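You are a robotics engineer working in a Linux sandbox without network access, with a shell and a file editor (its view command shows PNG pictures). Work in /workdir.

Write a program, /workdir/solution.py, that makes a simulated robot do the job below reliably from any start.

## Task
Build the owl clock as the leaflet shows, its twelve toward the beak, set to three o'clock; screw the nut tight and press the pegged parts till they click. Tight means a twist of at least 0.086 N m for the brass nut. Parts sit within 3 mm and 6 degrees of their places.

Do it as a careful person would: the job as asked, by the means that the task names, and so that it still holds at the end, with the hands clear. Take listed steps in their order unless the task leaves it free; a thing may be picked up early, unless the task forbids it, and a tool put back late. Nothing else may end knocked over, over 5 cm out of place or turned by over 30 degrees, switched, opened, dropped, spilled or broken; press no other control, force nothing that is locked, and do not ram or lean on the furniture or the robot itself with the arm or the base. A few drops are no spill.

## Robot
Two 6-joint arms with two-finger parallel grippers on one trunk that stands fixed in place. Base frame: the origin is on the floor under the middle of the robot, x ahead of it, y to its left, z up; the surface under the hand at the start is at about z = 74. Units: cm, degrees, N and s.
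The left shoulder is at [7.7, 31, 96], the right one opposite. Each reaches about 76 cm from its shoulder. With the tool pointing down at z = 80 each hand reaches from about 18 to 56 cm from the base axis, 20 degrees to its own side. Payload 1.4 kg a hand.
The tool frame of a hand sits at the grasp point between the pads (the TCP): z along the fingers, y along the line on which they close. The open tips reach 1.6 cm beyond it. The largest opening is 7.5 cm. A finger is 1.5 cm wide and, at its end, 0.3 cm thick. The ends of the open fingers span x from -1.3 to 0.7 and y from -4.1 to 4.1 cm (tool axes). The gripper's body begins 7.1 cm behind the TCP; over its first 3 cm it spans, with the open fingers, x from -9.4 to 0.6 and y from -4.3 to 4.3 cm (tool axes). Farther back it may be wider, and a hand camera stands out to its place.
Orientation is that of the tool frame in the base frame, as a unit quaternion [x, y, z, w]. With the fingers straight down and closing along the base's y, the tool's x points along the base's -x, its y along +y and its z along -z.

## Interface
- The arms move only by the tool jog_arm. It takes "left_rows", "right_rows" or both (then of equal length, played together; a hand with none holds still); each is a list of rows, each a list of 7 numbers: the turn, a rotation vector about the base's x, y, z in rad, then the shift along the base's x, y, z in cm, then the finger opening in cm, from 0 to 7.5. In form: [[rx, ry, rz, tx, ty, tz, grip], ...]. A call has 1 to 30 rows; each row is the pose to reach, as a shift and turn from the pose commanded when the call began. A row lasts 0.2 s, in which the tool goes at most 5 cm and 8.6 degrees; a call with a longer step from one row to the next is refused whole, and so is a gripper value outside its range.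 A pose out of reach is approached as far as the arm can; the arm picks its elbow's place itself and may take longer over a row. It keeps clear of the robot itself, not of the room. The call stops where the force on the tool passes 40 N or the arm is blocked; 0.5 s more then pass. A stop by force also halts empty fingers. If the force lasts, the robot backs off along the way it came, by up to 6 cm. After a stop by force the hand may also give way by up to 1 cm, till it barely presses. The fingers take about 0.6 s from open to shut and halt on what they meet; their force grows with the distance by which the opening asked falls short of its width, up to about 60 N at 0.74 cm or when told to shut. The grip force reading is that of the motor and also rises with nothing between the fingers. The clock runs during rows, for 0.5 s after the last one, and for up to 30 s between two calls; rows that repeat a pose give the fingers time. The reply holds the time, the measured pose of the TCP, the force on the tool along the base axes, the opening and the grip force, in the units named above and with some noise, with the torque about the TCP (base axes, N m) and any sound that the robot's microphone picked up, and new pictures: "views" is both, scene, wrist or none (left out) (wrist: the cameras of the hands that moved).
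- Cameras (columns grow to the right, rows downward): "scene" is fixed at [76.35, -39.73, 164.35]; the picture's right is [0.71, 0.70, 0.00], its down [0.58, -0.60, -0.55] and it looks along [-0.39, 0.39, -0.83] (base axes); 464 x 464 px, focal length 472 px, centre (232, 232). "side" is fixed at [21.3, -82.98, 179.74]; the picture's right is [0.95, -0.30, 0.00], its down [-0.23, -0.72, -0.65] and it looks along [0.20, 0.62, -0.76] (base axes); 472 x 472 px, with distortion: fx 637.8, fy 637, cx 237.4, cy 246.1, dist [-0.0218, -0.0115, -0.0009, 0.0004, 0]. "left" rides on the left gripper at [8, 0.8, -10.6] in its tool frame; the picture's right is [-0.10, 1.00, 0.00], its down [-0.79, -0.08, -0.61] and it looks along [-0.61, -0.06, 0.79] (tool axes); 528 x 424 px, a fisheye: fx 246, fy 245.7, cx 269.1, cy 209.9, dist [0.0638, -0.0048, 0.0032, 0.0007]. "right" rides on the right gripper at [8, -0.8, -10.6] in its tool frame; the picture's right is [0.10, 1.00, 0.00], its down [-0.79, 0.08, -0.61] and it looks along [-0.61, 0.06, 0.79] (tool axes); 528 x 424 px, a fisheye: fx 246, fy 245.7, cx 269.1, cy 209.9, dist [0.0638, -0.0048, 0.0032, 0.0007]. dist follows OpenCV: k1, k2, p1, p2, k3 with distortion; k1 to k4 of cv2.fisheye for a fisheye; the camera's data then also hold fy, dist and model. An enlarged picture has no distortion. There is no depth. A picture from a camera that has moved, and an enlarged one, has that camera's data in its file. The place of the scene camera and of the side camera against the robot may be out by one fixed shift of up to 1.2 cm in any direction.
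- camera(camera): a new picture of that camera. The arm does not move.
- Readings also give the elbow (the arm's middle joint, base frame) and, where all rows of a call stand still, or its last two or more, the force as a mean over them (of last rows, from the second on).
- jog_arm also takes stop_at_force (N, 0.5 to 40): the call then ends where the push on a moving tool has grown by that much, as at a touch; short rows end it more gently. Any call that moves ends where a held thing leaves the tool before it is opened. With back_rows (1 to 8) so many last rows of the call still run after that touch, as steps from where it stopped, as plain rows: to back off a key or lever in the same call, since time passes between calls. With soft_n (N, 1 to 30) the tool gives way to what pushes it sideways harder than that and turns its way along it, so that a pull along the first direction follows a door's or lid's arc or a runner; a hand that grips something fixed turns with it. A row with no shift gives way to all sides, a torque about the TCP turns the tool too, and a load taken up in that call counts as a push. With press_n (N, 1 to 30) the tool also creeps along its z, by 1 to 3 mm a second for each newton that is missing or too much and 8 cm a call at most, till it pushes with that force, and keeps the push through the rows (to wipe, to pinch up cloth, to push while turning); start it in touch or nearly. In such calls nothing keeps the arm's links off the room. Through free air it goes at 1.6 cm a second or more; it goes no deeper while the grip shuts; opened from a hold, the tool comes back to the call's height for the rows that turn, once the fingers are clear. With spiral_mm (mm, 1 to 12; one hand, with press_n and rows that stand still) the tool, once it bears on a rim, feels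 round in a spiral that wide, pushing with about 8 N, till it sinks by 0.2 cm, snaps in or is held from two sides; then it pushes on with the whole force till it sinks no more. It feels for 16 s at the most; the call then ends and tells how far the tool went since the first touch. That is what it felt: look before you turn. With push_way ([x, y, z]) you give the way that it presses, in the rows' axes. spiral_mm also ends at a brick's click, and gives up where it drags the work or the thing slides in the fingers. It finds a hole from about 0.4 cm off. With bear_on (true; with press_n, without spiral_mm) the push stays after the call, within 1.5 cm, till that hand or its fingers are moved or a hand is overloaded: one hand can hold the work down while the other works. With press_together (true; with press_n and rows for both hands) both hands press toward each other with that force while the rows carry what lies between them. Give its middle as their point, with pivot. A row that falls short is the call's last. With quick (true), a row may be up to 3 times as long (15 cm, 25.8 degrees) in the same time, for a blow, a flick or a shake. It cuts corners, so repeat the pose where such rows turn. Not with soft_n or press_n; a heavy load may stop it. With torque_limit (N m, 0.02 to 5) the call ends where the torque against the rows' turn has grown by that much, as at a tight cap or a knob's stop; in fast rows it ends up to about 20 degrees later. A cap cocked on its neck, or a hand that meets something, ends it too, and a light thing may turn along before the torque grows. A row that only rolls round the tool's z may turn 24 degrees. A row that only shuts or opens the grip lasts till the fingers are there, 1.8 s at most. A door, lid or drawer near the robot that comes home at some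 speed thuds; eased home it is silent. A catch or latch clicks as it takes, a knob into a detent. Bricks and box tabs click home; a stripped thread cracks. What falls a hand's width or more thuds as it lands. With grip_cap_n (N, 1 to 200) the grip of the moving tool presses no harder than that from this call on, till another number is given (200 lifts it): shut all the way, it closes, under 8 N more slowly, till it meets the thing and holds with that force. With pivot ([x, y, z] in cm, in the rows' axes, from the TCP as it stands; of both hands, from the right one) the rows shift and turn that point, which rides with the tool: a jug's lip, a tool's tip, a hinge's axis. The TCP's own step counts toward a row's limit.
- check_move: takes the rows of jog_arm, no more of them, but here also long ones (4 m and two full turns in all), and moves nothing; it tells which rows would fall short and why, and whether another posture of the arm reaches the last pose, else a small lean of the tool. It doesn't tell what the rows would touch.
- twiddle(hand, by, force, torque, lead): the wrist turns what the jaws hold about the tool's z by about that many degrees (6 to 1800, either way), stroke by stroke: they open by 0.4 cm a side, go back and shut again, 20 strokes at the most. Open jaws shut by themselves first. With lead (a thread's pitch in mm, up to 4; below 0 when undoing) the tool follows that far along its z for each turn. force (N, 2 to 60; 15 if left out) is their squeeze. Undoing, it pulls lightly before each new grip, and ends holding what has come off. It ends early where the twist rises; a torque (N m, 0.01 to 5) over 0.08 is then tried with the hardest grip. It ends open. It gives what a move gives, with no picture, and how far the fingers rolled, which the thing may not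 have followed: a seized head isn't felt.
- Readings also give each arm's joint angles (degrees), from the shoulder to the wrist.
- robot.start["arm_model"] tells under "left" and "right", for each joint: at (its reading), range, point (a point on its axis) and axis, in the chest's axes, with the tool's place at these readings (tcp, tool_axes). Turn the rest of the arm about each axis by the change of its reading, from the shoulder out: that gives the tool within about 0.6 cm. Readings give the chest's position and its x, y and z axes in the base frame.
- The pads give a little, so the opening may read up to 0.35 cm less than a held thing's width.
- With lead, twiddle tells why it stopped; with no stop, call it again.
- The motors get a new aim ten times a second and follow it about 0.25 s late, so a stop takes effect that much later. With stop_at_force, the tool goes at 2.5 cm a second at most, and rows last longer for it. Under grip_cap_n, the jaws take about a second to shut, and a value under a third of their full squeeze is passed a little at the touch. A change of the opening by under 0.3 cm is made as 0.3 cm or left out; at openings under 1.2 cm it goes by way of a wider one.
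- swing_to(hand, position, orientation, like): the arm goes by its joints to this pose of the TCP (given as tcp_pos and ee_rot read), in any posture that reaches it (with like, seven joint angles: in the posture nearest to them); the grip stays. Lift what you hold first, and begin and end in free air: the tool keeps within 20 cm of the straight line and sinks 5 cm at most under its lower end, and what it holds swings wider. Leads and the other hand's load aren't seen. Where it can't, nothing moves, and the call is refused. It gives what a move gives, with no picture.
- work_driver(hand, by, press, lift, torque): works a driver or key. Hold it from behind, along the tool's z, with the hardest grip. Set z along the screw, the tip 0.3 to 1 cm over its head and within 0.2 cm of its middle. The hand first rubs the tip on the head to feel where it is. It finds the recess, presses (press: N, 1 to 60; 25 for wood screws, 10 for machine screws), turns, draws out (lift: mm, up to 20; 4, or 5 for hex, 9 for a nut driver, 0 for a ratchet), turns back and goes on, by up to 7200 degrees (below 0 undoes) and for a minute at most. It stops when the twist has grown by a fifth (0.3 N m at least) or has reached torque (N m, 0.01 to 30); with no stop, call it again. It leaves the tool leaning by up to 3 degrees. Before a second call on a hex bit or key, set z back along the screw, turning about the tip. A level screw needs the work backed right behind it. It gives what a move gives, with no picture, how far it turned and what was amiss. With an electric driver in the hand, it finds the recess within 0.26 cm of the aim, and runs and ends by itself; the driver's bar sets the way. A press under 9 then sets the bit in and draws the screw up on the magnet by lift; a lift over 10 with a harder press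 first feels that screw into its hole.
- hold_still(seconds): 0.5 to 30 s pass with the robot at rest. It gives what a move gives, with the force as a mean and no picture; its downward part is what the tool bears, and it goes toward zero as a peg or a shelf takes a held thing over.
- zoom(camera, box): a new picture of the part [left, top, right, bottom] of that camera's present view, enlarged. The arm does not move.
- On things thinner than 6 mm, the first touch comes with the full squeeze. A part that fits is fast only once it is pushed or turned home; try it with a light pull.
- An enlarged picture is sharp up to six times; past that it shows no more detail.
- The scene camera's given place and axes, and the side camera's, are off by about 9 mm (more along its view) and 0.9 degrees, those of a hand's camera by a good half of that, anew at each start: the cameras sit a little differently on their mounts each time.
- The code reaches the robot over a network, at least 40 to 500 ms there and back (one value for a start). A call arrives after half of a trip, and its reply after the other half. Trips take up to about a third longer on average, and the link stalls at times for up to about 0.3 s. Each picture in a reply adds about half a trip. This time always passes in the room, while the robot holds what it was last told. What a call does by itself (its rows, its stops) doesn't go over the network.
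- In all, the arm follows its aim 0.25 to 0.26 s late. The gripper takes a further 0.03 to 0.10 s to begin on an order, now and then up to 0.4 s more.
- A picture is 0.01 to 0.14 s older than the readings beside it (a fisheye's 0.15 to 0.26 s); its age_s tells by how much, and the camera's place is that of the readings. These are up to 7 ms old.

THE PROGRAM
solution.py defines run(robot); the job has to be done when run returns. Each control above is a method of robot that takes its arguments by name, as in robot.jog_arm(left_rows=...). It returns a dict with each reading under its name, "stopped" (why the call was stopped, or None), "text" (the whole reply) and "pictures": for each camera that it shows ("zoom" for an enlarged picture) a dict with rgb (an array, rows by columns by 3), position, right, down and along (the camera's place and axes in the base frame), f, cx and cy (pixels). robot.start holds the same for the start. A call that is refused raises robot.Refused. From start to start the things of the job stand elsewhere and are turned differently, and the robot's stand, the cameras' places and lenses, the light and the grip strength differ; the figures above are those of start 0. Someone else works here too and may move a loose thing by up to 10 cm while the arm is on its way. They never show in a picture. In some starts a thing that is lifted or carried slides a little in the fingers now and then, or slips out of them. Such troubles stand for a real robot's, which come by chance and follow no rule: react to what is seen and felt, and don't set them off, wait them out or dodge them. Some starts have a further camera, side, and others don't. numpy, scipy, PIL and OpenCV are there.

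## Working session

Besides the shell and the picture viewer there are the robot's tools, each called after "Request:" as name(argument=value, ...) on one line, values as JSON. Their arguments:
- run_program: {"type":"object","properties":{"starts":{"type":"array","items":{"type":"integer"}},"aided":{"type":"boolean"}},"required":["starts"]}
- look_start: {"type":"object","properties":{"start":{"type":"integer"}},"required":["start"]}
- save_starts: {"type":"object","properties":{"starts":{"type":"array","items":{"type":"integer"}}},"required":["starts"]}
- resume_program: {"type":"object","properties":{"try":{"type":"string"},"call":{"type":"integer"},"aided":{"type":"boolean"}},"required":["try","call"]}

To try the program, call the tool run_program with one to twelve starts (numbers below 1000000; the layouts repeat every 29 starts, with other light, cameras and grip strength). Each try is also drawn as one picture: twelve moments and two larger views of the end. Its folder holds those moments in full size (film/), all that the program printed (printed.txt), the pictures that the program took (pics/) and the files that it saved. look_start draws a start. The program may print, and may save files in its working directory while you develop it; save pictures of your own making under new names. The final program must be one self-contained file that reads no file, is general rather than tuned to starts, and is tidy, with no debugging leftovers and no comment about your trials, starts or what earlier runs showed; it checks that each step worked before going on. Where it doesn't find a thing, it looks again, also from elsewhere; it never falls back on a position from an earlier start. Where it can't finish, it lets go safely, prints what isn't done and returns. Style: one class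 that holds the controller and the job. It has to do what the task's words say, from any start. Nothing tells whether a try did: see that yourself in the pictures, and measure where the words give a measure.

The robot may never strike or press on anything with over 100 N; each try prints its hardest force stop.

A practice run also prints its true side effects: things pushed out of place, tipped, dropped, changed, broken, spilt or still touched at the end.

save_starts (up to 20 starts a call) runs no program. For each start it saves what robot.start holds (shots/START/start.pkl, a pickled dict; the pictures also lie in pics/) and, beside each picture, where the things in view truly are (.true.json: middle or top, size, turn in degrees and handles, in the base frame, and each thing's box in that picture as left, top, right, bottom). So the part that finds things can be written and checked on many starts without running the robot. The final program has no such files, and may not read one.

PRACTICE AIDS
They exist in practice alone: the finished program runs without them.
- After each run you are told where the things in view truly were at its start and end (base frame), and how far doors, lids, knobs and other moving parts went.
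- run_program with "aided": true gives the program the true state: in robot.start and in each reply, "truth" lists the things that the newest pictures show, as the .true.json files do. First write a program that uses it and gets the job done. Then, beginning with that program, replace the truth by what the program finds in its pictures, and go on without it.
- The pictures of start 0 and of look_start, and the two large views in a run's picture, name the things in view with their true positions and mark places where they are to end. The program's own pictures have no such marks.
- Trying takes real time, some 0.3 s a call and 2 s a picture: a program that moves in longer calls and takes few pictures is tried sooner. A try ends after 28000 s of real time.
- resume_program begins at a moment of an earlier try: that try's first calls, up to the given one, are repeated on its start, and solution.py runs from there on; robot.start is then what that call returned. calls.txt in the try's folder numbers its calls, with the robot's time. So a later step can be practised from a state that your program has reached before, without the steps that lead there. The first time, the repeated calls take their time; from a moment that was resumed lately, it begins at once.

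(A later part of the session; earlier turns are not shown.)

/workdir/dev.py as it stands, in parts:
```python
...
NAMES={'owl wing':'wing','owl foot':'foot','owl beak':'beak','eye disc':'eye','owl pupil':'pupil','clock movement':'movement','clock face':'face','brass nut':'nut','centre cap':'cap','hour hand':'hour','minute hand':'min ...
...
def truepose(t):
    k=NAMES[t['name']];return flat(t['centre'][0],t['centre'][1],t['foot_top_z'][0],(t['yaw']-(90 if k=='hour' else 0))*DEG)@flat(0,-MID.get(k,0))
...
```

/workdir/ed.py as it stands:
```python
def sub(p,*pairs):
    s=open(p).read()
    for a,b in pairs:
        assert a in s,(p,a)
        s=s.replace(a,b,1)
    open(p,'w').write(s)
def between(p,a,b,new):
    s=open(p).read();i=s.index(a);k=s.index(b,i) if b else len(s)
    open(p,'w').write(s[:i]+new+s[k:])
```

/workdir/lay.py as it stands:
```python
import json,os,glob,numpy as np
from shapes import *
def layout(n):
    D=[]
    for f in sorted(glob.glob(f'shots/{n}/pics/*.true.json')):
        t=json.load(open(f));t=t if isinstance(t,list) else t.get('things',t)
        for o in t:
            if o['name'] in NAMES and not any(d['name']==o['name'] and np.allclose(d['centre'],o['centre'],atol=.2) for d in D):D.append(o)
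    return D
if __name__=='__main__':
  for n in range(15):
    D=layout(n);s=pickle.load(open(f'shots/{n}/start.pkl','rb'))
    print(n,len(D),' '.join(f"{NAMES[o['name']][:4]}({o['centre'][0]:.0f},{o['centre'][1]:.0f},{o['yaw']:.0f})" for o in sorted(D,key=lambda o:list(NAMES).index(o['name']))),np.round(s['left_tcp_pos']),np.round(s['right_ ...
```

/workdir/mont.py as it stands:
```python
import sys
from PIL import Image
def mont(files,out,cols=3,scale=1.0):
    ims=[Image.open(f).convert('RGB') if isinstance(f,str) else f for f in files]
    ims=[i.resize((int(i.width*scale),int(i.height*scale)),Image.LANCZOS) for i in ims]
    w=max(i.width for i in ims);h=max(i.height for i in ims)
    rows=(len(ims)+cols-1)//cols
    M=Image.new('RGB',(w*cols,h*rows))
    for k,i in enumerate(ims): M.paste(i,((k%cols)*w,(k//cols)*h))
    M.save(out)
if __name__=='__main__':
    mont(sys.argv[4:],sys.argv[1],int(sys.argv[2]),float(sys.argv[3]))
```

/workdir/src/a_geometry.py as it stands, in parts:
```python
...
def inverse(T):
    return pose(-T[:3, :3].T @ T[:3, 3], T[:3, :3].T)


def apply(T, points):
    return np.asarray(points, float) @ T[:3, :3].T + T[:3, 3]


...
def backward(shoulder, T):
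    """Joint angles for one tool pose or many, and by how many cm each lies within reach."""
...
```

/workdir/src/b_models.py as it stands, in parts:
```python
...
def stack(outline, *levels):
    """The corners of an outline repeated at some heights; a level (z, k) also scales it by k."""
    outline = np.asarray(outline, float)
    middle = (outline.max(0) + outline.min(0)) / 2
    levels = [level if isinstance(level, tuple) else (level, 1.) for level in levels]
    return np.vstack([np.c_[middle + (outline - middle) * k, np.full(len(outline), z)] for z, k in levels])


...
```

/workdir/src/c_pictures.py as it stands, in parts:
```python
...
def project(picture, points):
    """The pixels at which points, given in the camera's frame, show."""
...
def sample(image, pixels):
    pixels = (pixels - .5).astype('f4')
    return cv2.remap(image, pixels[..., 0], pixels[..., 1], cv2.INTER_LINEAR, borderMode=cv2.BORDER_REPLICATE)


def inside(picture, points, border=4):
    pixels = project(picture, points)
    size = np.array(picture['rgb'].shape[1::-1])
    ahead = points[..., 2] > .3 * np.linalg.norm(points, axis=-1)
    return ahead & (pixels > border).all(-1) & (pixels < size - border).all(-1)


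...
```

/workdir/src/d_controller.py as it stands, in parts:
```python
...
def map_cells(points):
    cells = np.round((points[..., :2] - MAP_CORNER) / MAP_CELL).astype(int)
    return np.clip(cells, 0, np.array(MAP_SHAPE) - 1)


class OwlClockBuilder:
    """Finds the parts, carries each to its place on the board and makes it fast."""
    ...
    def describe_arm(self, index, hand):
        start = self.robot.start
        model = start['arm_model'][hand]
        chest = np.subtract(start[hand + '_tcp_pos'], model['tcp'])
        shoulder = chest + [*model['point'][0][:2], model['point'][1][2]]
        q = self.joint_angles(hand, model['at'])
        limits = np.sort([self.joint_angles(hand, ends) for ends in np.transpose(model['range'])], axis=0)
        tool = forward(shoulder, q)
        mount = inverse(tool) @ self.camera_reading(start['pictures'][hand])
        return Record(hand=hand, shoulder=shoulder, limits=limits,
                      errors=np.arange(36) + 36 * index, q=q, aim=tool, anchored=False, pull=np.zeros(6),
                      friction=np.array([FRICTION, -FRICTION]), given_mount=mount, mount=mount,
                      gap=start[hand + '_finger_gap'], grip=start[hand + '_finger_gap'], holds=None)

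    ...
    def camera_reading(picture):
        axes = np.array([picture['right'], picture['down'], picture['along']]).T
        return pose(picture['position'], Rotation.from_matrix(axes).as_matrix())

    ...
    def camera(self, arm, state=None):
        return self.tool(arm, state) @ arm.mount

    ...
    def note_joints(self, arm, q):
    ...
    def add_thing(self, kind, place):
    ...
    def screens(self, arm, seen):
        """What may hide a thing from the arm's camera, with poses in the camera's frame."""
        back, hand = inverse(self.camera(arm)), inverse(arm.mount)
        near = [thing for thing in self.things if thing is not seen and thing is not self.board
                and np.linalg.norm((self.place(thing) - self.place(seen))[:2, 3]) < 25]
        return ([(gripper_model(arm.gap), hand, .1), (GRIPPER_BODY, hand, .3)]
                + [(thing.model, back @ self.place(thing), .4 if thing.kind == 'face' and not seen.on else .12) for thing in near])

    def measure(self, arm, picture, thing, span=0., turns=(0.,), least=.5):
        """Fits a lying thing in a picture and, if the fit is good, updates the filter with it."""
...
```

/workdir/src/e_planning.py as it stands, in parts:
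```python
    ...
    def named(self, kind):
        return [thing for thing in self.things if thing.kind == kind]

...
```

Request:
run_program(starts=[1,2,4,5,6,7,9,11,12,14], aided=true)

```text
start 1: the program ran to its end; ended at 36 s after 30 calls; force stops 0; side effects: none; picture: runs/022_start1/film.png
truly, at the start (base frame, cm): owl board middle [53.4, 12.1, 75.4], turned -84.0 degrees; clock face middle [53.0, 42.1, 74.7], turned -84.0 degrees; eye disc middle [66.6, -9.4, 74.4], turned 117.0 degrees; eye disc middle [49.1, -7.2, 74.4], turned -80.0 degrees; clock movement middle [41.2, 49.8, 76.6], turned 17.0 degrees; brass nut middle [38.2, 37.0, 74.4], turned -80.0 degrees; hour hand middle [50.1, 56.3, 74.4], turned 164.0 degrees; minute hand middle [70.0, 33.4, 74.4], turned 103.0 degrees; centre cap middle [30.7, 43.0, 74.5], turned 28.0 degrees; owl wing middle [39.3, -15.0, 74.4], turned 170.0 degrees; owl pupil middle [47.8, -17.6, 74.7], turned 21.0 degrees; owl foot middle [48.8, -35.2, 74.5], turned 152.0 degrees; owl wing middle [37.3, -31.6, 74.4], turned -86.0 degrees; owl pupil middle [32.3, -17.6, 74.7], turned 38.0 degrees; owl foot middle [57.3, -6.5, 74.5], turned -89.0 degrees; owl beak middle [54.4, -28.7, 74.6], turned 134.0 degrees
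truly, at the end (base frame, cm): owl board middle [53.4, 12.1, 75.4], turned -84.0 degrees; clock face middle [53.0, 42.1, 74.7], turned -84.0 degrees; eye disc middle [66.6, -9.4, 74.4], turned 117.0 degrees; eye disc middle [49.1, -7.2, 74.4], turned -80.0 degrees; clock movement middle [41.2, 49.8, 76.6], turned 17.0 degrees; brass nut middle [38.2, 37.0, 74.4], turned -80.0 degrees; hour hand middle [50.1, 56.3, 74.4], turned 164.0 degrees; minute hand middle [70.0, 33.4, 74.4], turned 103.0 degrees; centre cap middle [30.7, 43.0, 74.5], turned 28.0 degrees; owl wing middle [39.3, -15.0, 74.4], turned 170.0 degrees; owl pupil middle [47.8, -17.6, 74.7], turned 21.0 degrees; owl foot middle [48.8, -35.2, 74.5], turned 152.0 degrees; owl wing middle [37.3, -31.6, 74.4], turned -86.0 degrees; owl pupil middle [32.3, -17.6, 74.7], turned 38.0 degrees; owl foot middle [57.3, -6.5, 74.5], turned -89.0 degrees; owl beak middle [54.4, -28.7, 74.6], turned 134.0 degrees
[2] room 2.09
[12] room 3.24
[14] room 1.94
[17] room 2.06
[26] room 3.11
[28] room 2.44
real 1798535967.2688406 1798535996.8948133 29.62599205970764 30 3544 vm

start 2: the program ran to its end; ended at 38 s after 30 calls; force stops 0; side effects: none; picture: runs/022_start2/film.png
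truly, at the start (base frame, cm): owl board middle [44.6, 10.7, 75.4], turned -90.0 degrees; clock face middle [46.5, 35.2, 74.7], turned -169.0 degrees; eye disc middle [53.2, -16.5, 74.4], turned 174.0 degrees; eye disc middle [46.2, -40.2, 74.4], turned -65.0 degrees; clock movement middle [33.9, 38.2, 76.6], turned 6.0 degrees; brass nut middle [54.5, 57.1, 74.4], turned 178.0 degrees; hour hand middle [24.6, 33.9, 74.4], turned 145.0 degrees; minute hand middle [34.4, 50.6, 74.4], turned 57.0 degrees; centre cap middle [64.2, 32.6, 74.5], turned -149.0 degrees; owl wing middle [31.7, -9.6, 74.4], turned 10.0 degrees; owl pupil middle [39.1, -10.3, 74.7], turned 116.0 degrees; owl foot middle [25.6, -7.4, 74.5], turned -96.0 degrees; owl wing middle [45.0, -19.6, 74.4], turned 26.0 degrees; owl pupil middle [29.7, -18.5, 74.7], turned 135.0 degrees; owl foot middle [46.5, -30.8, 74.5], turned -92.0 degrees; owl beak middle [36.1, -23.9, 74.6], turned 16.0 degrees
truly, at the end (base frame, cm): owl board middle [44.6, 10.7, 75.4], turned -90.0 degrees; clock face middle [46.5, 35.2, 74.7], turned -169.0 degrees; eye disc middle [53.2, -16.5, 74.4], turned 174.0 degrees; eye disc middle [46.2, -40.2, 74.4], turned -65.0 degrees; clock movement middle [33.9, 38.2, 76.6], turned 6.0 degrees; brass nut middle [54.5, 57.1, 74.4], turned 178.0 degrees; hour hand middle [24.6, 33.9, 74.4], turned 145.0 degrees; minute hand middle [34.4, 50.6, 74.4], turned 57.0 degrees; centre cap middle [64.2, 32.6, 74.5], turned -149.0 degrees; owl wing middle [31.7, -9.6, 74.4], turned 10.0 degrees; owl pupil middle [39.1, -10.3, 74.7], turned 116.0 degrees; owl foot middle [25.6, -7.4, 74.5], turned -96.0 degrees; owl wing middle [45.0, -19.6, 74.4], turned 26.0 degrees; owl pupil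 middle [29.7, -18.5, 74.7], turned 135.0 degrees; owl foot middle [46.5, -30.8, 74.5], turned -92.0 degrees; owl beak middle [36.1, -23.9, 74.6], turned 16.0 degrees
[2] room 2.09
[12] room 3.24
[14] room 1.94
[17] room 2.06
[26] room 3.12
[28] room 2.44
real 1798535942.899681 1798535979.0643835 36.16470289230347 30 3495 vm

start 4: the program crashed; ended at 1 s after 2 calls; force stops 0; side effects: none; picture: runs/022_start4/film.png
truly, at the start (base frame, cm): owl board middle [57.4, 9.4, 75.4], turned 1.0 degrees; clock face middle [57.7, 41.2, 74.7], turned -102.0 degrees; eye disc middle [58.2, -37.5, 74.4], turned 53.0 degrees; eye disc middle [41.3, -15.4, 74.4], turned 40.0 degrees; clock movement middle [39.5, 60.3, 76.6], turned -166.0 degrees; brass nut middle [45.3, 37.1, 74.4], turned -137.0 degrees; hour hand middle [39.2, 40.3, 74.4], turned 57.0 degrees; minute hand middle [54.6, 27.4, 74.4], turned -81.0 degrees; centre cap middle [42.2, 23.6, 74.5], turned -87.0 degrees; owl wing middle [67.9, -27.7, 74.4], turned 27.0 degrees; owl pupil middle [61.4, -13.6, 74.7], turned 146.0 degrees; owl foot middle [39.2, -30.9, 74.5], turned 99.0 degrees; owl wing middle [52.5, -12.5, 74.4], turned 107.0 degrees; owl pupil middle [41.7, -25.6, 74.7], turned 70.0 degrees; owl foot middle [55.6, -29.7, 74.5], turned 67.0 degrees; owl beak middle [33.2, -29.8, 74.6], turned -30.0 degrees
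truly, at the end (base frame, cm): owl board middle [57.4, 9.4, 75.4], turned 1.0 degrees; clock face middle [57.7, 41.2, 74.7], turned -102.0 degrees; eye disc middle [58.2, -37.5, 74.4], turned 53.0 degrees; eye disc middle [41.3, -15.4, 74.4], turned 40.0 degrees; clock movement middle [39.5, 60.3, 76.6], turned -166.0 degrees; brass nut middle [45.3, 37.1, 74.4], turned -137.0 degrees; hour hand middle [39.2, 40.3, 74.4], turned 57.0 degrees; minute hand middle [54.6, 27.4, 74.4], turned -81.0 degrees; centre cap middle [42.2, 23.6, 74.5], turned -87.0 degrees; owl wing middle [67.9, -27.7, 74.4], turned 27.0 degrees; owl pupil middle [61.4, -13.6, 74.7], turned 146.0 degrees; owl foot middle [39.2, -30.9, 74.5], turned 99.0 degrees; owl wing middle [52.5, -12.5, 74.4], turned 107.0 degrees; owl pupil middle [41.7, -25.6, 74.7], turned 70.0 degrees; owl foot middle [55.6, -29.7, 74.5], turned 67.0 degrees; owl beak middle [33.2, -29.8, 74.6], turned -30.0 degrees
Traceback (most recent call last):
  File "solution.py", line 8, in run
    s=1 if arm is L else -1;j.use(arm);y=10+s*32
                            ~~~~~^^^^^
  File "owl", line 891, in use
    self.park(other)
    ~~~~~~~~~^^^^^^^
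  File "owl", line 885, in park
    self.travel(arm, upright(27, arm.shoulder[1] * 1.5, 94, np.sign(arm.shoulder[1]) * 35 * DEG), 88)
    ~~~~~~~~~~~^^^^^^^^^^^^^^^^^^^^^^^^^^^^^^^^^^^^^^^^^^^^^^^^^^^^^^^^^^^^^^^^^^^^^^^^^^^^^^^^^^^^^^
  File "owl", line 907, in travel
    return self.glide(arm, path + self.line(arm, last, goal), **options)
           ~~~~~~~~~~^^^^^^^^^^^^^^^^^^^^^^^^^^^^^^^^^^^^^^^^^^^^^^^^^^^
  File "owl", line 703, in glide
    return self.play(arm, aims + aims[-1:] * hold, **options)
           ~~~~~~~~~^^^^^^^^^^^^^^^^^^^^^^^^^^^^^^^^^^^^^^^^^
  File "owl", line 656, in play
    reply = self.robot.jog_arm(**{arm.hand + '_rows': np.array(numbers).tolist()}, **options)
  File "/workdir/dev.py", line 27, in f
    r=getattr(s._r,name)(**k);s.n+=1
Refused: 7.51 is not a number from 0 to 7.5

start 5: the program ran to its end; ended at 37 s after 30 calls; force stops 0; side effects: none; picture: runs/022_start5/film.png
truly, at the start (base frame, cm): owl board middle [43.2, 20.2, 75.4], turned -91.0 degrees; clock face middle [44.3, 42.8, 74.7], turned -74.0 degrees; eye disc middle [29.8, -11.9, 74.4], turned 67.0 degrees; eye disc middle [55.3, -7.3, 74.4], turned -86.0 degrees; clock movement middle [56.1, 64.8, 76.6], turned 111.0 degrees; brass nut middle [55.1, 48.3, 74.4], turned -47.0 degrees; hour hand middle [30.9, 62.0, 74.4], turned 72.0 degrees; minute hand middle [30.7, 38.1, 74.4], turned 125.0 degrees; centre cap middle [57.6, 43.0, 74.5], turned -112.0 degrees; owl wing middle [57.3, 1.1, 74.4], turned -104.0 degrees; owl pupil middle [38.9, 3.0, 74.7], turned -124.0 degrees; owl foot middle [41.0, -16.9, 74.5], turned -48.0 degrees; owl wing middle [66.2, -6.5, 74.4], turned 94.0 degrees; owl pupil middle [47.1, -7.4, 74.7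], turned 140.0 degrees; owl foot middle [35.5, -28.2, 74.5], turned 114.0 degrees; owl beak middle [32.2, 0.0, 74.6], turned 85.0 degrees
truly, at the end (base frame, cm): owl board middle [43.2, 20.2, 75.4], turned -91.0 degrees; clock face middle [44.3, 42.8, 74.7], turned -74.0 degrees; eye disc middle [29.8, -11.9, 74.4], turned 67.0 degrees; eye disc middle [55.3, -7.3, 74.4], turned -86.0 degrees; clock movement middle [56.1, 64.8, 76.6], turned 111.0 degrees; brass nut middle [55.1, 48.3, 74.4], turned -47.0 degrees; hour hand middle [30.9, 62.0, 74.4], turned 72.0 degrees; minute hand middle [30.7, 38.1, 74.4], turned 125.0 degrees; centre cap middle [57.6, 43.0, 74.5], turned -112.0 degrees; owl wing middle [57.3, 1.1, 74.4], turned -104.0 degrees; owl pupil middle [38.9, 3.0, 74.7], turned -124.0 degrees; owl foot middle [41.0, -16.9, 74.5], turned -48.0 degrees; owl wing middle [66.2, -6.5, 74.4], turned 94.0 degrees; owl pupil middle [47.1, -7.4, 74.7], turned 140.0 degrees; owl foot middle [35.5, -28.2, 74.5], turned 114.0 degrees; owl beak middle [32.2, 0.0, 74.6], turned 85.0 degrees
[2] room 2.09
[12] room 3.24
[14] room 1.94
[17] room 2.06
[26] room 3.11
[28] room 2.44
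real 1798535943.4329538 1798535978.601821 35.16886782646179 30 3503 vm

start 6: the program ran to its end; ended at 40 s after 30 calls; force stops 0; side effects: none; picture: runs/022_start6/film.png
truly, at the start (base frame, cm): owl board middle [46.5, 8.4, 75.4], turned -84.0 degrees; clock face middle [54.6, 34.9, 74.7], turned -174.0 degrees; eye disc middle [37.2, -33.6, 74.4], turned -153.0 degrees; eye disc middle [50.5, -21.1, 74.4], turned 118.0 degrees; clock movement middle [41.1, 34.2, 76.6], turned 90.0 degrees; brass nut middle [36.2, 45.1, 74.4], turned -20.0 degrees; hour hand middle [49.1, 62.1, 74.4], turned 155.0 degrees; minute hand middle [39.7, 27.2, 74.4], turned -138.0 degrees; centre cap middle [54.2, 44.2, 74.5], turned -47.0 degrees; owl wing middle [49.8, -12.6, 74.4], turned -97.0 degrees; owl pupil middle [52.3, -31.1, 74.7], turned -90.0 degrees; owl foot middle [59.9, -11.8, 74.5], turned 91.0 degrees; owl wing middle [66.2, -23.2, 74.4], turned -180.0 degrees; owl pupil middle [65.2, -4.9, 74.7], turned -17.0 degrees; owl foot middle [36.6, -22.6, 74.5], turned -71.0 degrees; owl beak middle [38.2, -8.5, 74.6], turned 28.0 degrees
truly, at the end (base frame, cm): owl board middle [46.5, 8.4, 75.4], turned -84.0 degrees; clock face middle [54.6, 34.9, 74.7], turned -174.0 degrees; eye disc middle [37.2, -33.6, 74.4], turned -153.0 degrees; eye disc middle [50.5, -21.1, 74.4], turned 118.0 degrees; clock movement middle [41.1, 34.2, 76.6], turned 90.0 degrees; brass nut middle [36.2, 45.1, 74.4], turned -20.0 degrees; hour hand middle [49.1, 62.1, 74.4], turned 155.0 degrees; minute hand middle [39.7, 27.2, 74.4], turned -138.0 degrees; centre cap middle [54.2, 44.2, 74.5], turned -47.0 degrees; owl wing middle [49.8, -12.6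, 74.4], turned -97.0 degrees; owl pupil middle [52.3, -31.1, 74.7], turned -90.0 degrees; owl foot middle [59.9, -11.8, 74.5], turned 91.0 degrees; owl wing middle [66.2, -23.2, 74.4], turned -180.0 degrees; owl pupil middle [65.2, -4.9, 74.7], turned -17.0 degrees; owl foot middle [36.6, -22.6, 74.5], turned -71.0 degrees; owl beak middle [38.2, -8.5, 74.6], turned 28.0 degrees
[2] room 2.09
[12] room 3.24
[14] room 1.94
[17] room 2.06
[26] room 3.11
[28] room 2.44
real 1798535966.8202128 1798535998.3712466 31.551034212112427 30 3530 vm

start 7: the program ran to its end; ended at 41 s after 30 calls; force stops 0; side effects: none; picture: runs/022_start7/film.png
truly, at the start (base frame, cm): owl board middle [50.3, 19.3, 75.4], turned -88.0 degrees; clock face middle [55.3, 41.6, 74.7], turned -82.0 degrees; eye disc middle [55.7, -21.6, 74.4], turned 69.0 degrees; eye disc middle [60.9, -2.5, 74.4], turned 81.0 degrees; clock movement middle [42.3, 38.8, 76.6], turned -18.0 degrees; brass nut middle [67.1, 61.1, 74.4], turned -57.0 degrees; hour hand middle [52.3, 53.8, 74.4], turned 11.0 degrees; minute hand middle [68.9, 36.6, 74.4], turned -169.0 degrees; centre cap middle [68.2, 27.9, 74.5], turned 69.0 degrees; owl wing middle [47.1, 2.1, 74.4], turned 93.0 degrees; owl pupil middle [54.9, -2.9, 74.7], turned -10.0 degrees; owl foot middle [57.2, -11.3, 74.5], turned -21.0 degrees; owl wing middle [38.9, -21.9, 74.4], turned 122.0 degrees; owl pupil middle [47.8, -17.0, 74.7], turned -148.0 degrees; owl foot middle [31.6, -3.5, 74.5], turned -155.0 degrees; owl beak middle [46.2, -3.9, 74.6], turned -56.0 degrees
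truly, at the end (base frame, cm): owl board middle [50.3, 19.3, 75.4], turned -88.0 degrees; clock face middle [55.3, 41.6, 74.7], turned -82.0 degrees; eye disc middle [55.7, -21.6, 74.4], turned 69.0 degrees; eye disc middle [60.9, -2.5, 74.4], turned 81.0 degrees; clock movement middle [42.3, 38.8, 76.6], turned -18.0 degrees; brass nut middle [67.1, 61.1, 74.4], turned -57.0 degrees; hour hand middle [52.3, 53.8, 74.4], turned 11.0 degrees; minute hand middle [68.9, 36.6, 74.4], turned -169.0 degrees; centre cap middle [68.2, 27.9, 74.5], turned 69.0 degrees; owl wing middle [47.1, 2.1, 74.4], turned 93.0 degrees; owl pupil middle [54.9, -2.9, 74.7], turned -10.0 degrees; owl foot middle [57.2, -11.3, 74.5], turned -21.0 degrees; owl wing middle [38.9, -21.9, 74.4], turned 122.0 degrees; owl pupil middle [47.8, -17.0, 74.7], turned -148.0 degrees; owl foot middle [31.6, -3.5, 74.5], turned -155.0 degrees; owl beak middle [46.2, -3.9, 74.6], turned -56.0 degrees
[2] room 2.09
[12] room 3.24
[14] room 1.94
[17] room 2.06
[26] room 3.11
[28] room 2.44
real 1798535983.8125482 1798536015.61936 31.806812286376953 30 3569 vm

start 9: the program ran to its end; ended at 49 s after 30 calls; force stops 0; side effects: none; picture: runs/022_start9/film.png
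truly, at the start (base frame, cm): owl board middle [41.2, 6.9, 75.4], turned -87.0 degrees; clock face middle [47.4, 54.6, 74.7], turned 62.0 degrees; eye disc middle [33.0, -17.2, 74.4], turned -131.0 degrees; eye disc middle [43.9, -43.6, 74.4], turned -15.0 degrees; clock movement middle [42.6, 27.9, 76.6], turned -115.0 degrees; brass nut middle [29.5, 48.4, 74.4], turned 16.0 degrees; hour hand middle [63.2, 27.3, 74.4], turned 38.0 degrees; minute hand middle [30.7, 25.9, 74.4], turned -82.0 degrees; centre cap middle [36.9, 36.0, 74.5], turned -11.0 degrees; owl wing middle [62.3, 0.1, 74.4], turned 145.0 degrees; owl pupil middle [37.6, -32.7, 74.7], turned 159.0 degrees; owl foot middle [47.4, -21.9, 74.5], turned 101.0 degrees; owl wing middle [69.5, -23.6, 74.4], turned 156.0 degrees; owl pupil middle [49.1, -33.2, 74.7], turned -125.0 degrees; owl foot middle [33.7, -44.5, 74.5], turned 50.0 degrees; owl beak middle [42.6, -31.4, 74.6], turned -59.0 degrees
truly, at the end (base frame, cm): owl board middle [41.2, 6.9, 75.4], turned -87.0 degrees; clock face middle [47.4, 54.6, 74.7], turned 62.0 degrees; eye disc middle [33.0, -17.2, 74.4], turned -131.0 degrees; eye disc middle [43.9, -43.6, 74.4], turned -15.0 degrees; clock movement middle [42.6, 27.9, 76.6], turned -115.0 degrees; brass nut middle [29.5, 48.4, 74.4], turned 16.0 degrees; hour hand middle [63.2, 27.3, 74.4], turned 38.0 degrees; minute hand middle [30.7, 25.9, 74.4], turned -82.0 degrees; centre cap middle [36.9, 36.0, 74.5], turned -11.0 degrees; owl wing middle [62.3, 0.1, 74.4], turned 145.0 degrees; owl pupil middle [37.6, -32.7, 74.7], turned 159.0 degrees; owl foot middle [47.4, -21.9, 74.5], turned 101.0 degrees; owl wing middle [69.5, -23.6, 74.4], turned 156.0 degrees; owl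 pupil middle [49.1, -33.2, 74.7], turned -125.0 degrees; owl foot middle [33.7, -44.5, 74.5], turned 50.0 degrees; owl beak middle [42.6, -31.4, 74.6], turned -59.0 degrees
[2] room 2.09
[12] room 3.24
[14] room 1.95
[17] room 2.06
[26] room 3.11
[28] room 2.44
real 1798535983.4286017 1798536019.5116713 36.083070039749146 30 3563 vm

start 11: the program ran to its end; ended at 39 s after 30 calls; force stops 0; side effects: none; picture: runs/022_start11/film.png
truly, at the start (base frame, cm): owl board middle [49.0, 5.0, 75.4], turned -90.0 degrees; clock face middle [47.4, 29.1, 74.7], turned -104.0 degrees; eye disc middle [69.6, 15.1, 74.4], turned 124.0 degrees; eye disc middle [69.9, -39.2, 74.4], turned 160.0 degrees; clock movement middle [44.4, 51.6, 76.6], turned 43.0 degrees; brass nut middle [32.6, 21.0, 74.4], turned -132.0 degrees; hour hand middle [34.5, 42.2, 74.4], turned 38.0 degrees; minute hand middle [57.8, 28.1, 74.4], turned 14.0 degrees; centre cap middle [73.8, 23.6, 74.5], turned 147.0 degrees; owl wing middle [52.2, -14.0, 74.4], turned -76.0 degrees; owl pupil middle [37.6, -21.1, 74.7], turned -175.0 degrees; owl foot middle [42.8, -11.1, 74.5], turned -72.0 degrees; owl wing middle [55.1, -27.9, 74.4], turned 44.0 degrees; owl pupil middle [66.3, -16.9, 74.7], turned 91.0 degrees; owl foot middle [37.4, -32.0, 74.5], turned 144.0 degrees; owl beak middle [41.3, -39.2, 74.6], turned -111.0 degrees
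truly, at the end (base frame, cm): owl board middle [49.0, 5.0, 75.4], turned -90.0 degrees; clock face middle [47.4, 29.1, 74.7], turned -104.0 degrees; eye disc middle [69.6, 15.1, 74.4], turned 124.0 degrees; eye disc middle [69.9, -39.2, 74.4], turned 160.0 degrees; clock movement middle [44.4, 51.6, 76.6], turned 43.0 degrees; brass nut middle [32.6, 21.0, 74.4], turned -132.0 degrees; hour hand middle [34.5, 42.2, 74.4], turned 38.0 degrees; minute hand middle [57.8, 28.1, 74.4], turned 14.0 degrees; centre cap middle [73.8, 23.6, 74.5], turned 147.0 degrees; owl wing middle [52.2, -14.0, 74.4], turned -76.0 degrees; owl pupil middle [37.6, -21.1, 74.7], turned -175.0 degrees; owl foot middle [42.8, -11.1, 74.5], turned -72.0 degrees; owl wing middle [55.1, -27.9, 74.4], turned 44.0 degrees; owl pupil middle [66.3, -16.9, 74.7], turned 91.0 degrees; owl foot middle [37.4, -32.0, 74.5], turned 144.0 degrees; owl beak middle [41.3, -39.2, 74.6], turned -111.0 degrees
[2] room 2.09
[12] room 3.24
[14] room 1.95
[17] room 2.06
[26] room 3.11
[28] room 2.44
real 1798535967.1592908 1798535998.7751951 31.61590600013733 30 3539 vm

start 12: the program ran to its end; ended at 48 s after 30 calls; force stops 0; side effects: none; picture: runs/022_start12/film.png
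truly, at the start (base frame, cm): owl board middle [47.0, 5.1, 75.4], turned 1.0 degrees; clock face middle [52.2, 37.9, 74.7], turned -155.0 degrees; eye disc middle [69.0, -16.6, 74.4], turned -10.0 degrees; eye disc middle [64.1, -6.5, 74.4], turned -64.0 degrees; clock movement middle [37.2, 29.9, 76.6], turned 9.0 degrees; brass nut middle [32.2, 37.8, 74.4], turned 171.0 degrees; hour hand middle [39.2, 51.7, 74.4], turned -135.0 degrees; minute hand middle [30.4, 19.9, 74.4], turned -30.0 degrees; centre cap middle [37.6, 22.4, 74.5], turned 95.0 degrees; owl wing middle [37.2, -36.0, 74.4], turned 102.0 degrees; owl pupil middle [39.4, -27.9, 74.7], turned -76.0 degrees; owl foot middle [38.4, -22.3, 74.5], turned -60.0 degrees; owl wing middle [68.6, -32.9, 74.4], turned -145.0 degrees; owl pupil middle [34.0, -15.1, 74.7], turned 34.0 degrees; owl foot middle [48.2, -16.0, 74.5], turned -87.0 degrees; owl beak middle [47.9, -22.8, 74.6], turned 16.0 degrees
truly, at the end (base frame, cm): owl board middle [47.0, 5.1, 75.4], turned 1.0 degrees; clock face middle [52.2, 37.9, 74.7], turned -155.0 degrees; eye disc middle [69.0, -16.6, 74.4], turned -10.0 degrees; eye disc middle [64.1, -6.5, 74.4], turned -64.0 degrees; clock movement middle [37.2, 29.9, 76.6], turned 9.0 degrees; brass nut middle [32.2, 37.8, 74.4], turned 171.0 degrees; hour hand middle [39.2, 51.7, 74.4], turned -135.0 degrees; minute hand middle [30.4, 19.9, 74.4], turned -30.0 degrees; centre cap middle [37.6, 22.4, 74.5], turned 95.0 degrees; owl wing middle [37.2, -36.0, 74.4], turned 102.0 degrees; owl pupil middle [39.4, -27.9, 74.7], turned -76.0 degrees; owl foot middle [38.4, -22.3, 74.5], turned -60.0 degrees; owl wing middle [68.6, -32.9, 74.4], turned -145.0 degrees; owl pupil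 middle [34.0, -15.1, 74.7], turned 34.0 degrees; owl foot middle [48.2, -16.0, 74.5], turned -87.0 degrees; owl beak middle [47.9, -22.8, 74.6], turned 16.0 degrees
[2] room 2.09
[12] room 3.24
[14] room 1.94
[17] room 2.06
[26] room 3.11
[28] room 2.44
real 1798535943.067265 1798535983.7385957 40.67133140563965 30 3479 vm

start 14: the program crashed; ended at 1 s after 2 calls; force stops 0; side effects: none; picture: runs/022_start14/film.png
truly, at the start (base frame, cm): owl board middle [39.0, 10.0, 75.4], turned -90.0 degrees; clock face middle [44.2, 30.7, 74.7], turned 2.0 degrees; eye disc middle [40.9, -11.0, 74.4], turned 149.0 degrees; eye disc middle [38.0, -20.3, 74.4], turned 133.0 degrees; clock movement middle [30.7, 35.9, 76.6], turned 113.0 degrees; brass nut middle [42.6, 47.3, 74.4], turned -133.0 degrees; hour hand middle [34.8, 47.4, 74.4], turned 73.0 degrees; minute hand middle [57.4, 43.0, 74.4], turned -28.0 degrees; centre cap middle [33.8, 28.2, 74.5], turned -65.0 degrees; owl wing middle [35.1, -36.9, 74.4], turned 26.0 degrees; owl pupil middle [48.8, -15.5, 74.7], turned -116.0 degrees; owl foot middle [24.8, -11.1, 74.5], turned 108.0 degrees; owl wing middle [58.1, -12.7, 74.4], turned -177.0 degrees; owl pupil middle [58.8, -23.9, 74.7], turned 15.0 degrees; owl foot middle [33.4, -8.0, 74.5], turned 173.0 degrees; owl beak middle [30.5, -27.4, 74.6], turned 123.0 degrees
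truly, at the end (base frame, cm): owl board middle [39.0, 10.0, 75.4], turned -90.0 degrees; clock face middle [44.2, 30.7, 74.7], turned 2.0 degrees; eye disc middle [40.9, -11.0, 74.4], turned 149.0 degrees; eye disc middle [38.0, -20.3, 74.4], turned 133.0 degrees; clock movement middle [30.7, 35.9, 76.6], turned 113.0 degrees; brass nut middle [42.6, 47.3, 74.4], turned -133.0 degrees; hour hand middle [34.8, 47.4, 74.4], turned 73.0 degrees; minute hand middle [57.4, 43.0, 74.4], turned -28.0 degrees; centre cap middle [33.8, 28.2, 74.5], turned -65.0 degrees; owl wing middle [35.1, -36.9, 74.4], turned 26.0 degrees; owl pupil middle [48.8, -15.5, 74.7], turned -116.0 degrees; owl foot middle [24.8, -11.1, 74.5], turned 108.0 degrees; owl wing middle [58.1, -12.7, 74.4], turned -177.0 degrees; owl pupil middle [58.8, -23.9, 74.7], turned 15.0 degrees; owl foot middle [33.4, -8.0, 74.5], turned 173.0 degrees; owl beak middle [30.5, -27.4, 74.6], turned 123.0 degrees
Traceback (most recent call last):
  File "solution.py", line 8, in run
    s=1 if arm is L else -1;j.use(arm);y=10+s*32
                            ~~~~~^^^^^
  File "owl", line 891, in use
    self.park(other)
    ~~~~~~~~~^^^^^^^
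  File "owl", line 885, in park
    self.travel(arm, upright(27, arm.shoulder[1] * 1.5, 94, np.sign(arm.shoulder[1]) * 35 * DEG), 88)
    ~~~~~~~~~~~^^^^^^^^^^^^^^^^^^^^^^^^^^^^^^^^^^^^^^^^^^^^^^^^^^^^^^^^^^^^^^^^^^^^^^^^^^^^^^^^^^^^^^
  File "owl", line 907, in travel
    return self.glide(arm, path + self.line(arm, last, goal), **options)
           ~~~~~~~~~~^^^^^^^^^^^^^^^^^^^^^^^^^^^^^^^^^^^^^^^^^^^^^^^^^^^
  File "owl", line 703, in glide
    return self.play(arm, aims + aims[-1:] * hold, **options)
           ~~~~~~~~~^^^^^^^^^^^^^^^^^^^^^^^^^^^^^^^^^^^^^^^^^
  File "owl", line 656, in play
    reply = self.robot.jog_arm(**{arm.hand + '_rows': np.array(numbers).tolist()}, **options)
  File "/workdir/dev.py", line 27, in f
    r=getattr(s._r,name)(**k);s.n+=1
Refused: 7.51 is not a number from 0 to 7.5
```

```bash
cd /workdir; ls runs; grep -h real runs/0{22,23,24,25,26,27,28,29,30,31}*/printed.txt
```

```text
001_start0
003_start0
004_start0
005_start0
006_start0
007_start0
008_start0
009_start0
010_start0
011_start0
012_start0
013_start0
014_start0
015_start0
016_start0
017_start0
018_start0
019_start0
020_start0
021_start0
022_start1
022_start11
022_start12
022_start14
022_start2
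022_start4
022_start5
022_start6
022_start7
022_start9
real 1798535967.2688406 1798535996.8948133 29.62599205970764 30 3544 vm
real 1798535967.1592908 1798535998.7751951 31.61590600013733 30 3539 vm
real 1798535943.067265 1798535983.7385957 40.67133140563965 30 3479 vm
real 1798535942.899681 1798535979.0643835 36.16470289230347 30 3495 vm
real 1798535943.4329538 1798535978.601821 35.16886782646179 30 3503 vm
real 1798535966.8202128 1798535998.3712466 31.551034212112427 30 3530 vm
real 1798535983.8125482 1798536015.61936 31.806812286376953 30 3569 vm
real 1798535983.4286017 1798536019.5116713 36.083070039749146 30 3563 vmgrep: runs/023*/printed.txt: No such file or directory
grep: runs/024*/printed.txt: No such file or directory
grep: runs/025*/printed.txt: No such file or directory
grep: runs/026*/printed.txt: No such file or directory
grep: runs/027*/printed.txt: No such file or directory
grep: runs/028*/printed.txt: No such file or directory
grep: runs/029*/printed.txt: No such file or directory
grep: runs/030*/printed.txt: No such file or directory
grep: runs/031*/printed.txt: No such file or directory
```

```bash
cd /workdir && python3 - <<'EOF'
from ed import *
sub('src/d_controller.py',("grip=start[hand + '_finger_gap'], holds","grip=7.5, holds"))
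EOF
cat > t3.py <<'EOF'
from dev import *
from mont import mont
ims=[];raw=[]
for n in (7,9,11):
    D=pickle.load(open(f'runs/022_start{n}/survey.pkl','rb'))
    for hand,p,C,mount,gap,truth in D:
        X,Y=np.meshgrid(np.arange(14,90,.25),np.arange(-60,80,.25),indexing='ij')
        P=apply(inverse(C),np.stack([X,Y,X*0+74.4],-1))
        o=sample(p['rgb'],project(p,P));o[~inside(p,P)]=0
        ims.append(Image.fromarray(o[::-1,::-1]));raw.append(Image.fromarray(p['rgb']))
mont(ims,'tmp/m.png',3,1);mont(raw[:6]+raw[12:],'tmp/m2.png',3,1)
EOF
python3 t3.py
```

```text
(no output)
```

View /workdir/tmp/m.png

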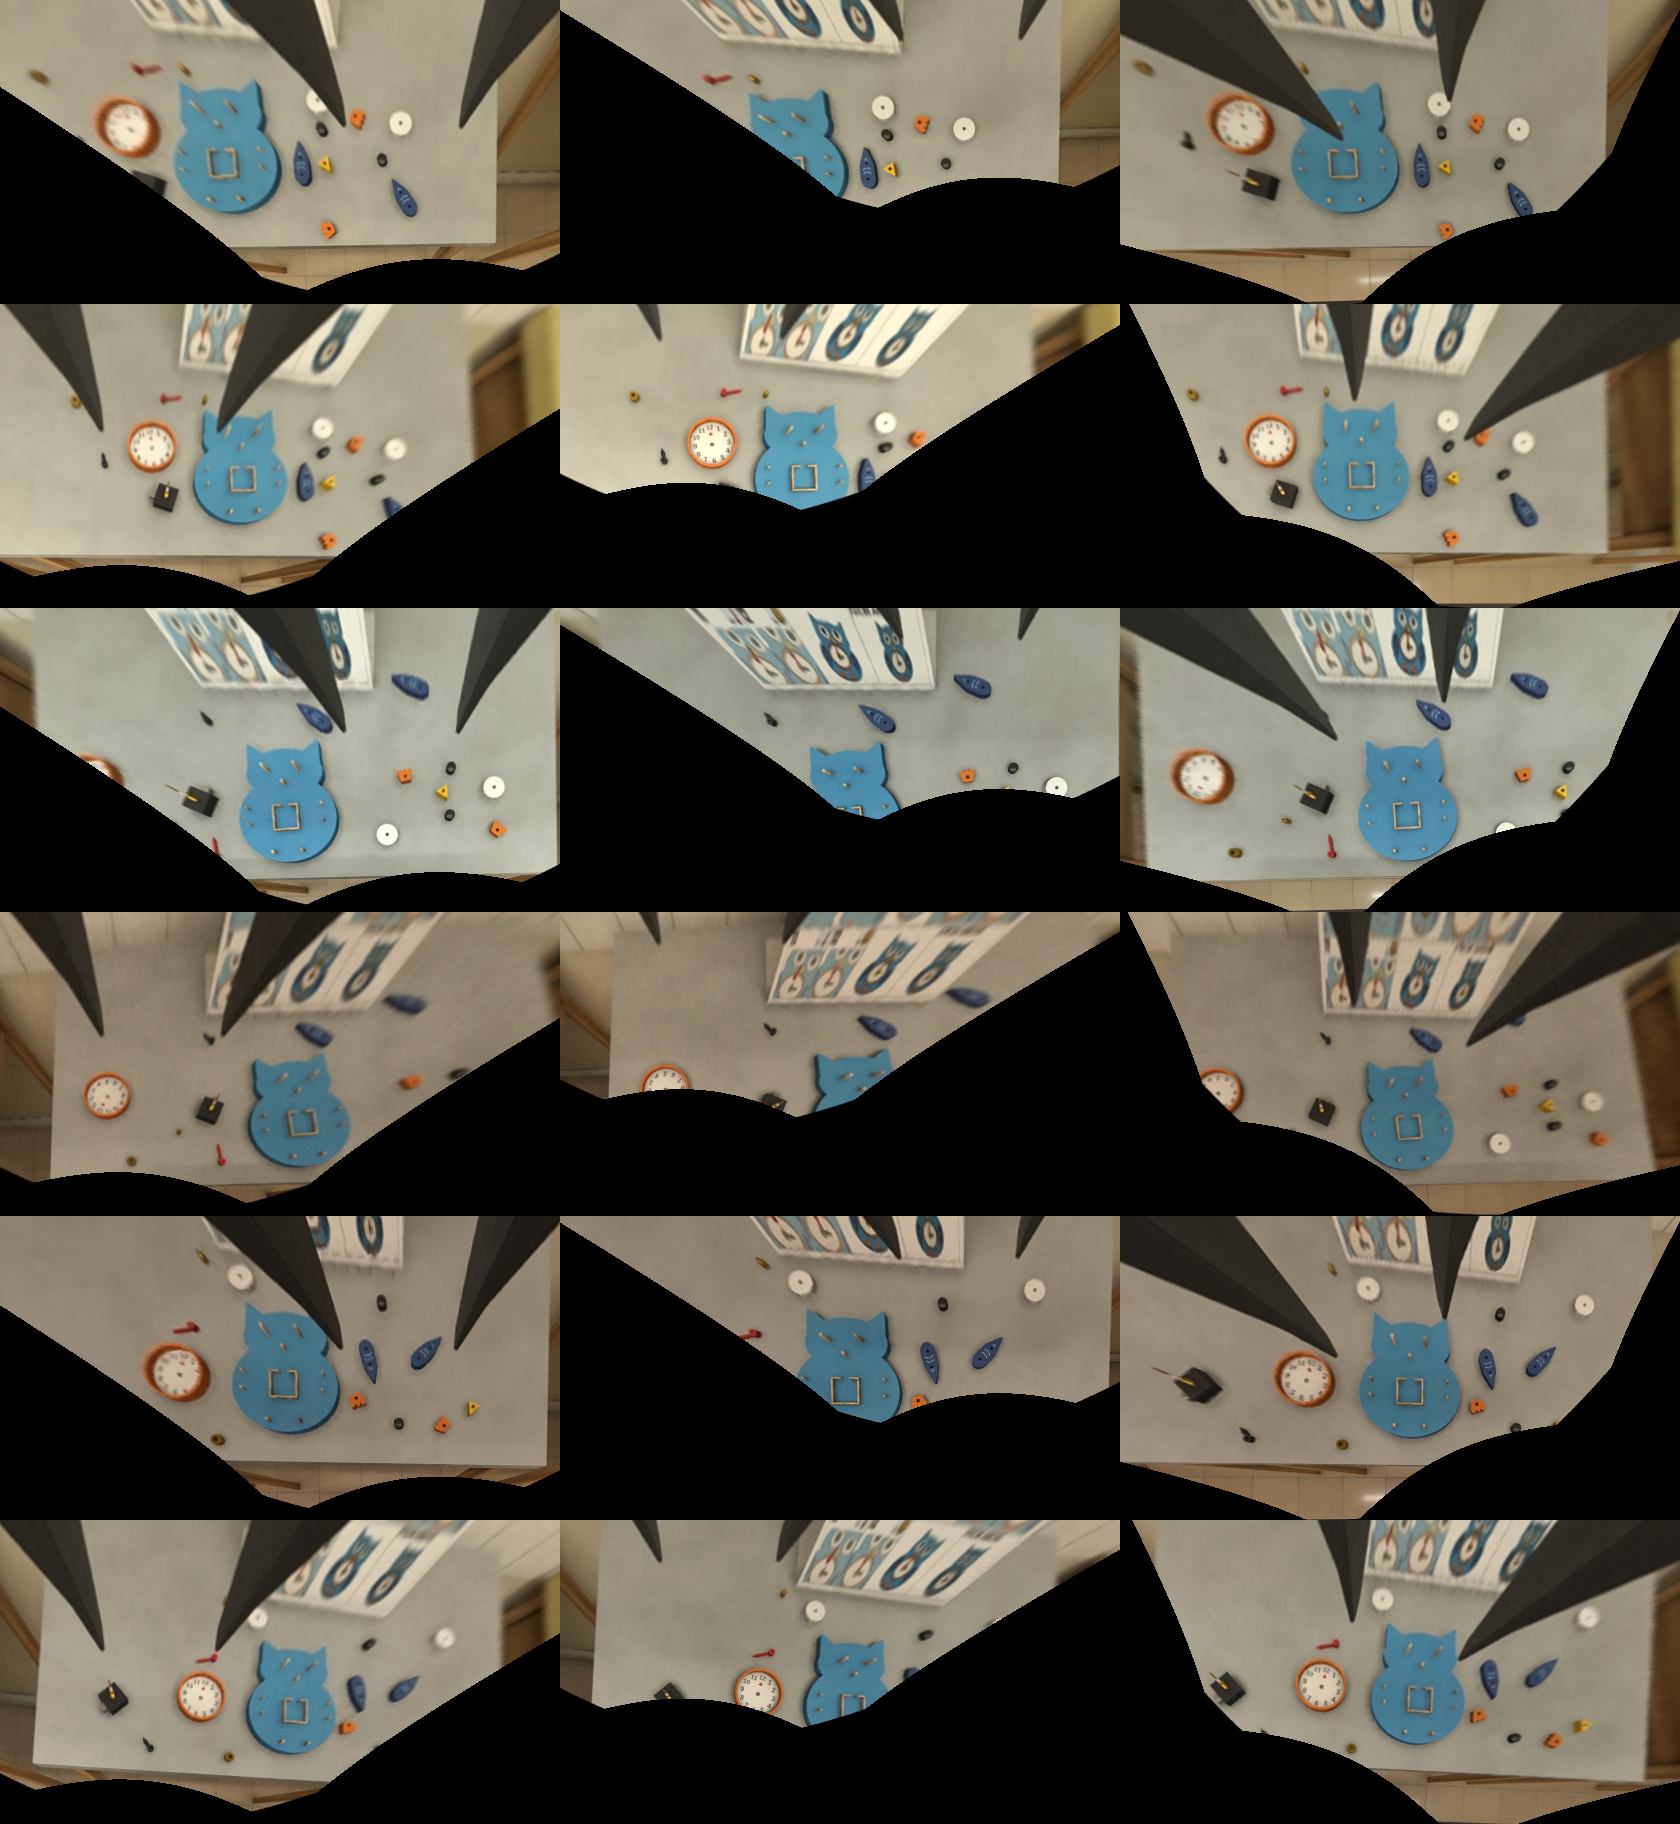

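```bash
cd /workdir && cat > t4.py <<'EOF'
from dev import *
from mont import mont
from lay import layout
MAP_POINTS=np.dstack([*(np.indices(MAP_SHAPE)*MAP_CELL+MAP_CORNER[:,None,None]),np.full(MAP_SHAPE,TABLE+.5)])
HUES=dict(blue=(-.6,-.15,.1),navy=(-.68,-.58,-.3),dark=(-.7,-.7,-.7),white=(.3,.3,.3),warm=(.1,-.35,-.7))
def covered(picture,screens):
    mask=np.zeros(picture['rgb'].shape[:2],'u1')
    for model,place,_ in screens:
        for body in model:
            points=apply(place,np.vstack([body.points,body.corners]))
            points=points[points[:,2]>.5]
            if len(points)>2:cv2.fillConvexPoly(mask,cv2.convexHull(project(picture,points).astype('i4')),255)
    return cv2.dilate(mask,np.ones((7,7)))
def top_view(picture,camera,screens):
    points=apply(inverse(camera),MAP_POINTS);pixels=project(picture,points)
    shown=inside(picture,points)&(sample(covered(picture,screens),pixels)==0)&(np.linalg.norm(points,axis=2)<58)
    colours=sample(picture['smooth'],pixels)+5
    middle=shown&(np.abs(MAP_POINTS[...,:2]-[50,10])<[20,50]).all(-1)
    table=np.median(colours[middle],axis=0)
    for limit in(.25,.15,.1):
        ratio=colours/table
        bare=(shown&(np.abs(ratio.mean(2)-1)<limit)&(np.ptp(ratio,axis=2)<.1)).astype('f4')[::5,::5,None]
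        total=cv2.GaussianBlur(np.dstack([colours[::5,::5]*bare,bare]),(0,0),4)+1e-3*np.r_[np.median(colours[middle],axis=0),1]
        table=cv2.resize(total[...,:3]/total[...,3:],MAP_SHAPE[::-1])
    return colours/table-1,shown
if __name__=='__main__':
  F={};ims=[]
  for n in (1,2,5,6,7,9,11,12):
    D=pickle.load(open(f'runs/022_start{n}/survey.pkl','rb'))
    j=OwlClockBuilder(Record(start=pickle.load(open(f'shots/{n}/start.pkl','rb'))))
    for t in layout(n):j.put(j.add_thing(NAMES[t['name']],truepose(t)),truepose(t),spread=.1)
    j.board=j.named('board')[0]
    for hand,p,C,mount,gap,truth in [D[k] for k in(2,0,1,5,3,4)]:
        arm=j.arms[HANDS.index(hand)];arm.mount=mount;arm.gap=gap
        j.note_joints(arm,backward(arm.shoulder,j.camera_reading(p)@inverse(arm.given_mount))[0]);arm.pull*=0
        p=dict(p,smooth=cv2.GaussianBlur(p['rgb'].astype('f4'),(0,0),.7))
        f=j.measure(arm,p,j.board,5)
        t0=time.time();d,shown=top_view(p,j.camera(arm),j.screens(arm,j.board)[:2])
        for t in j.things:
            c=map_cells(apply(j.place(t),(0,0,0)));r=dict(board=20,face=33,wing=12,movement=12,eye=12).get(t.kind,8)
            w=d[c[0]-r:c[0]+r+1,c[1]-r:c[1]+r+1].reshape(-1,3)
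            if not shown[c[0]-r:c[0]+r+1,c[1]-r:c[1]+r+1].all():continue
            m=np.linalg.norm(w,axis=1)*((w.sum(1)>0) if t.kind=='eye' else 1);F.setdefault(t.kind,[]).append(np.median(w[m>.8*np.percentile(m,98)],axis=0))
        if n in(7,11):ims.append(Image.fromarray((np.clip(d*128+128,0,255)*shown[...,None]).astype('u1')[::-1,::-1]))
        print(n,hand,f and round(f.score,2),round(time.time()-t0,2),end='; ')
  for k,v in F.items():print(k,len(v),np.mean(v,0),np.std(v,0),np.min(np.linalg.norm(v,axis=1)))
  mont(ims,'tmp/m.png',3,.7)
EOF
python3 t4.py
```

```text
1 right 0.91 0.39; 1 right 0.89 0.36; 1 right 0.91 0.39; 1 left 0.92 0.38; 1 left 0.89 0.36; 1 left 0.86 0.42; 2 right 0.95 0.36; 2 right 0.91 0.32; 2 right 0.87 0.33; 2 left 0.95 0.36; 2 left 0.9 0.33; 2 left 0.85 0.34; 5 right 0.95 0.36; 5 right 0.93 0.3; 5 right 0.57 0.33; 5 left 0.99 0.35; 5 left 0.95 0.36; 5 left 0.86 0.37; 6 right 0.92 0.4; 6 right 0.86 0.35; 6 right 0.9 0.36; 6 left 0.98 0.36; 6 left 0.95 0.33; 6 left 0.88 0.33; 7 right 0.91 0.36; 7 right 0.89 0.39; 7 right 0.9 0.37; 7 left 0.95 0.4; 7 left 0.92 0.4; 7 left 0.85 0.39; 9 right 0.98 0.37; 9 right 0.92 0.33; 9 right 0.9 0.34; 9 left 1.0 0.35; 9 left 0.95 0.34; 9 left 0.75 0.33; 11 right 0.94 0.38; 11 right 0.88 0.36; 11 right 0.89 0.41; 11 left 0.96 0.34; 11 left 0.92 0.37; 11 left 0.83 0.38; 12 right 0.96 0.36; 12 right 0.95 0.36; 12 right 0.91 0.36; 12 left 0.89 0.36; 12 left 0.9 0.36; 12 left 0.81 0.36; board 28 [-0.501 -0.202  0.036] [0.034 0.106 0.194] 0.4922387
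eye 31 [0.429 0.429 0.44 ] [0.026 0.018 0.019] 0.66537774
nut 17 [-0.405 -0.542 -0.821] [0.064 0.055 0.033] 0.91469055
wing 33 [-0.676 -0.597 -0.419] [0.046 0.058 0.092] 0.82589626
pupil 41 [-0.681 -0.691 -0.697] [0.02 0.02 0.02] 1.1198843
foot 35 [-0.194 -0.552 -0.793] [0.095 0.049 0.029] 0.87017393
beak 22 [-0.215 -0.382 -0.818] [0.204 0.161 0.065] 0.7017826
face 19 [-0.074 -0.386 -0.58 ] [0.19  0.28  0.344] 0.66534054
movement 18 [-0.681 -0.689 -0.689] [0.009 0.009 0.011] 1.1639037
hour 16 [-0.697 -0.703 -0.704] [0.041 0.042 0.042] 1.1130337
cap 17 [-0.329 -0.45  -0.715] [0.074 0.072 0.09 ] 0.58418834
minute 15 [-0.127 -0.649 -0.676] [0.063 0.034 0.034] 0.81764203
```

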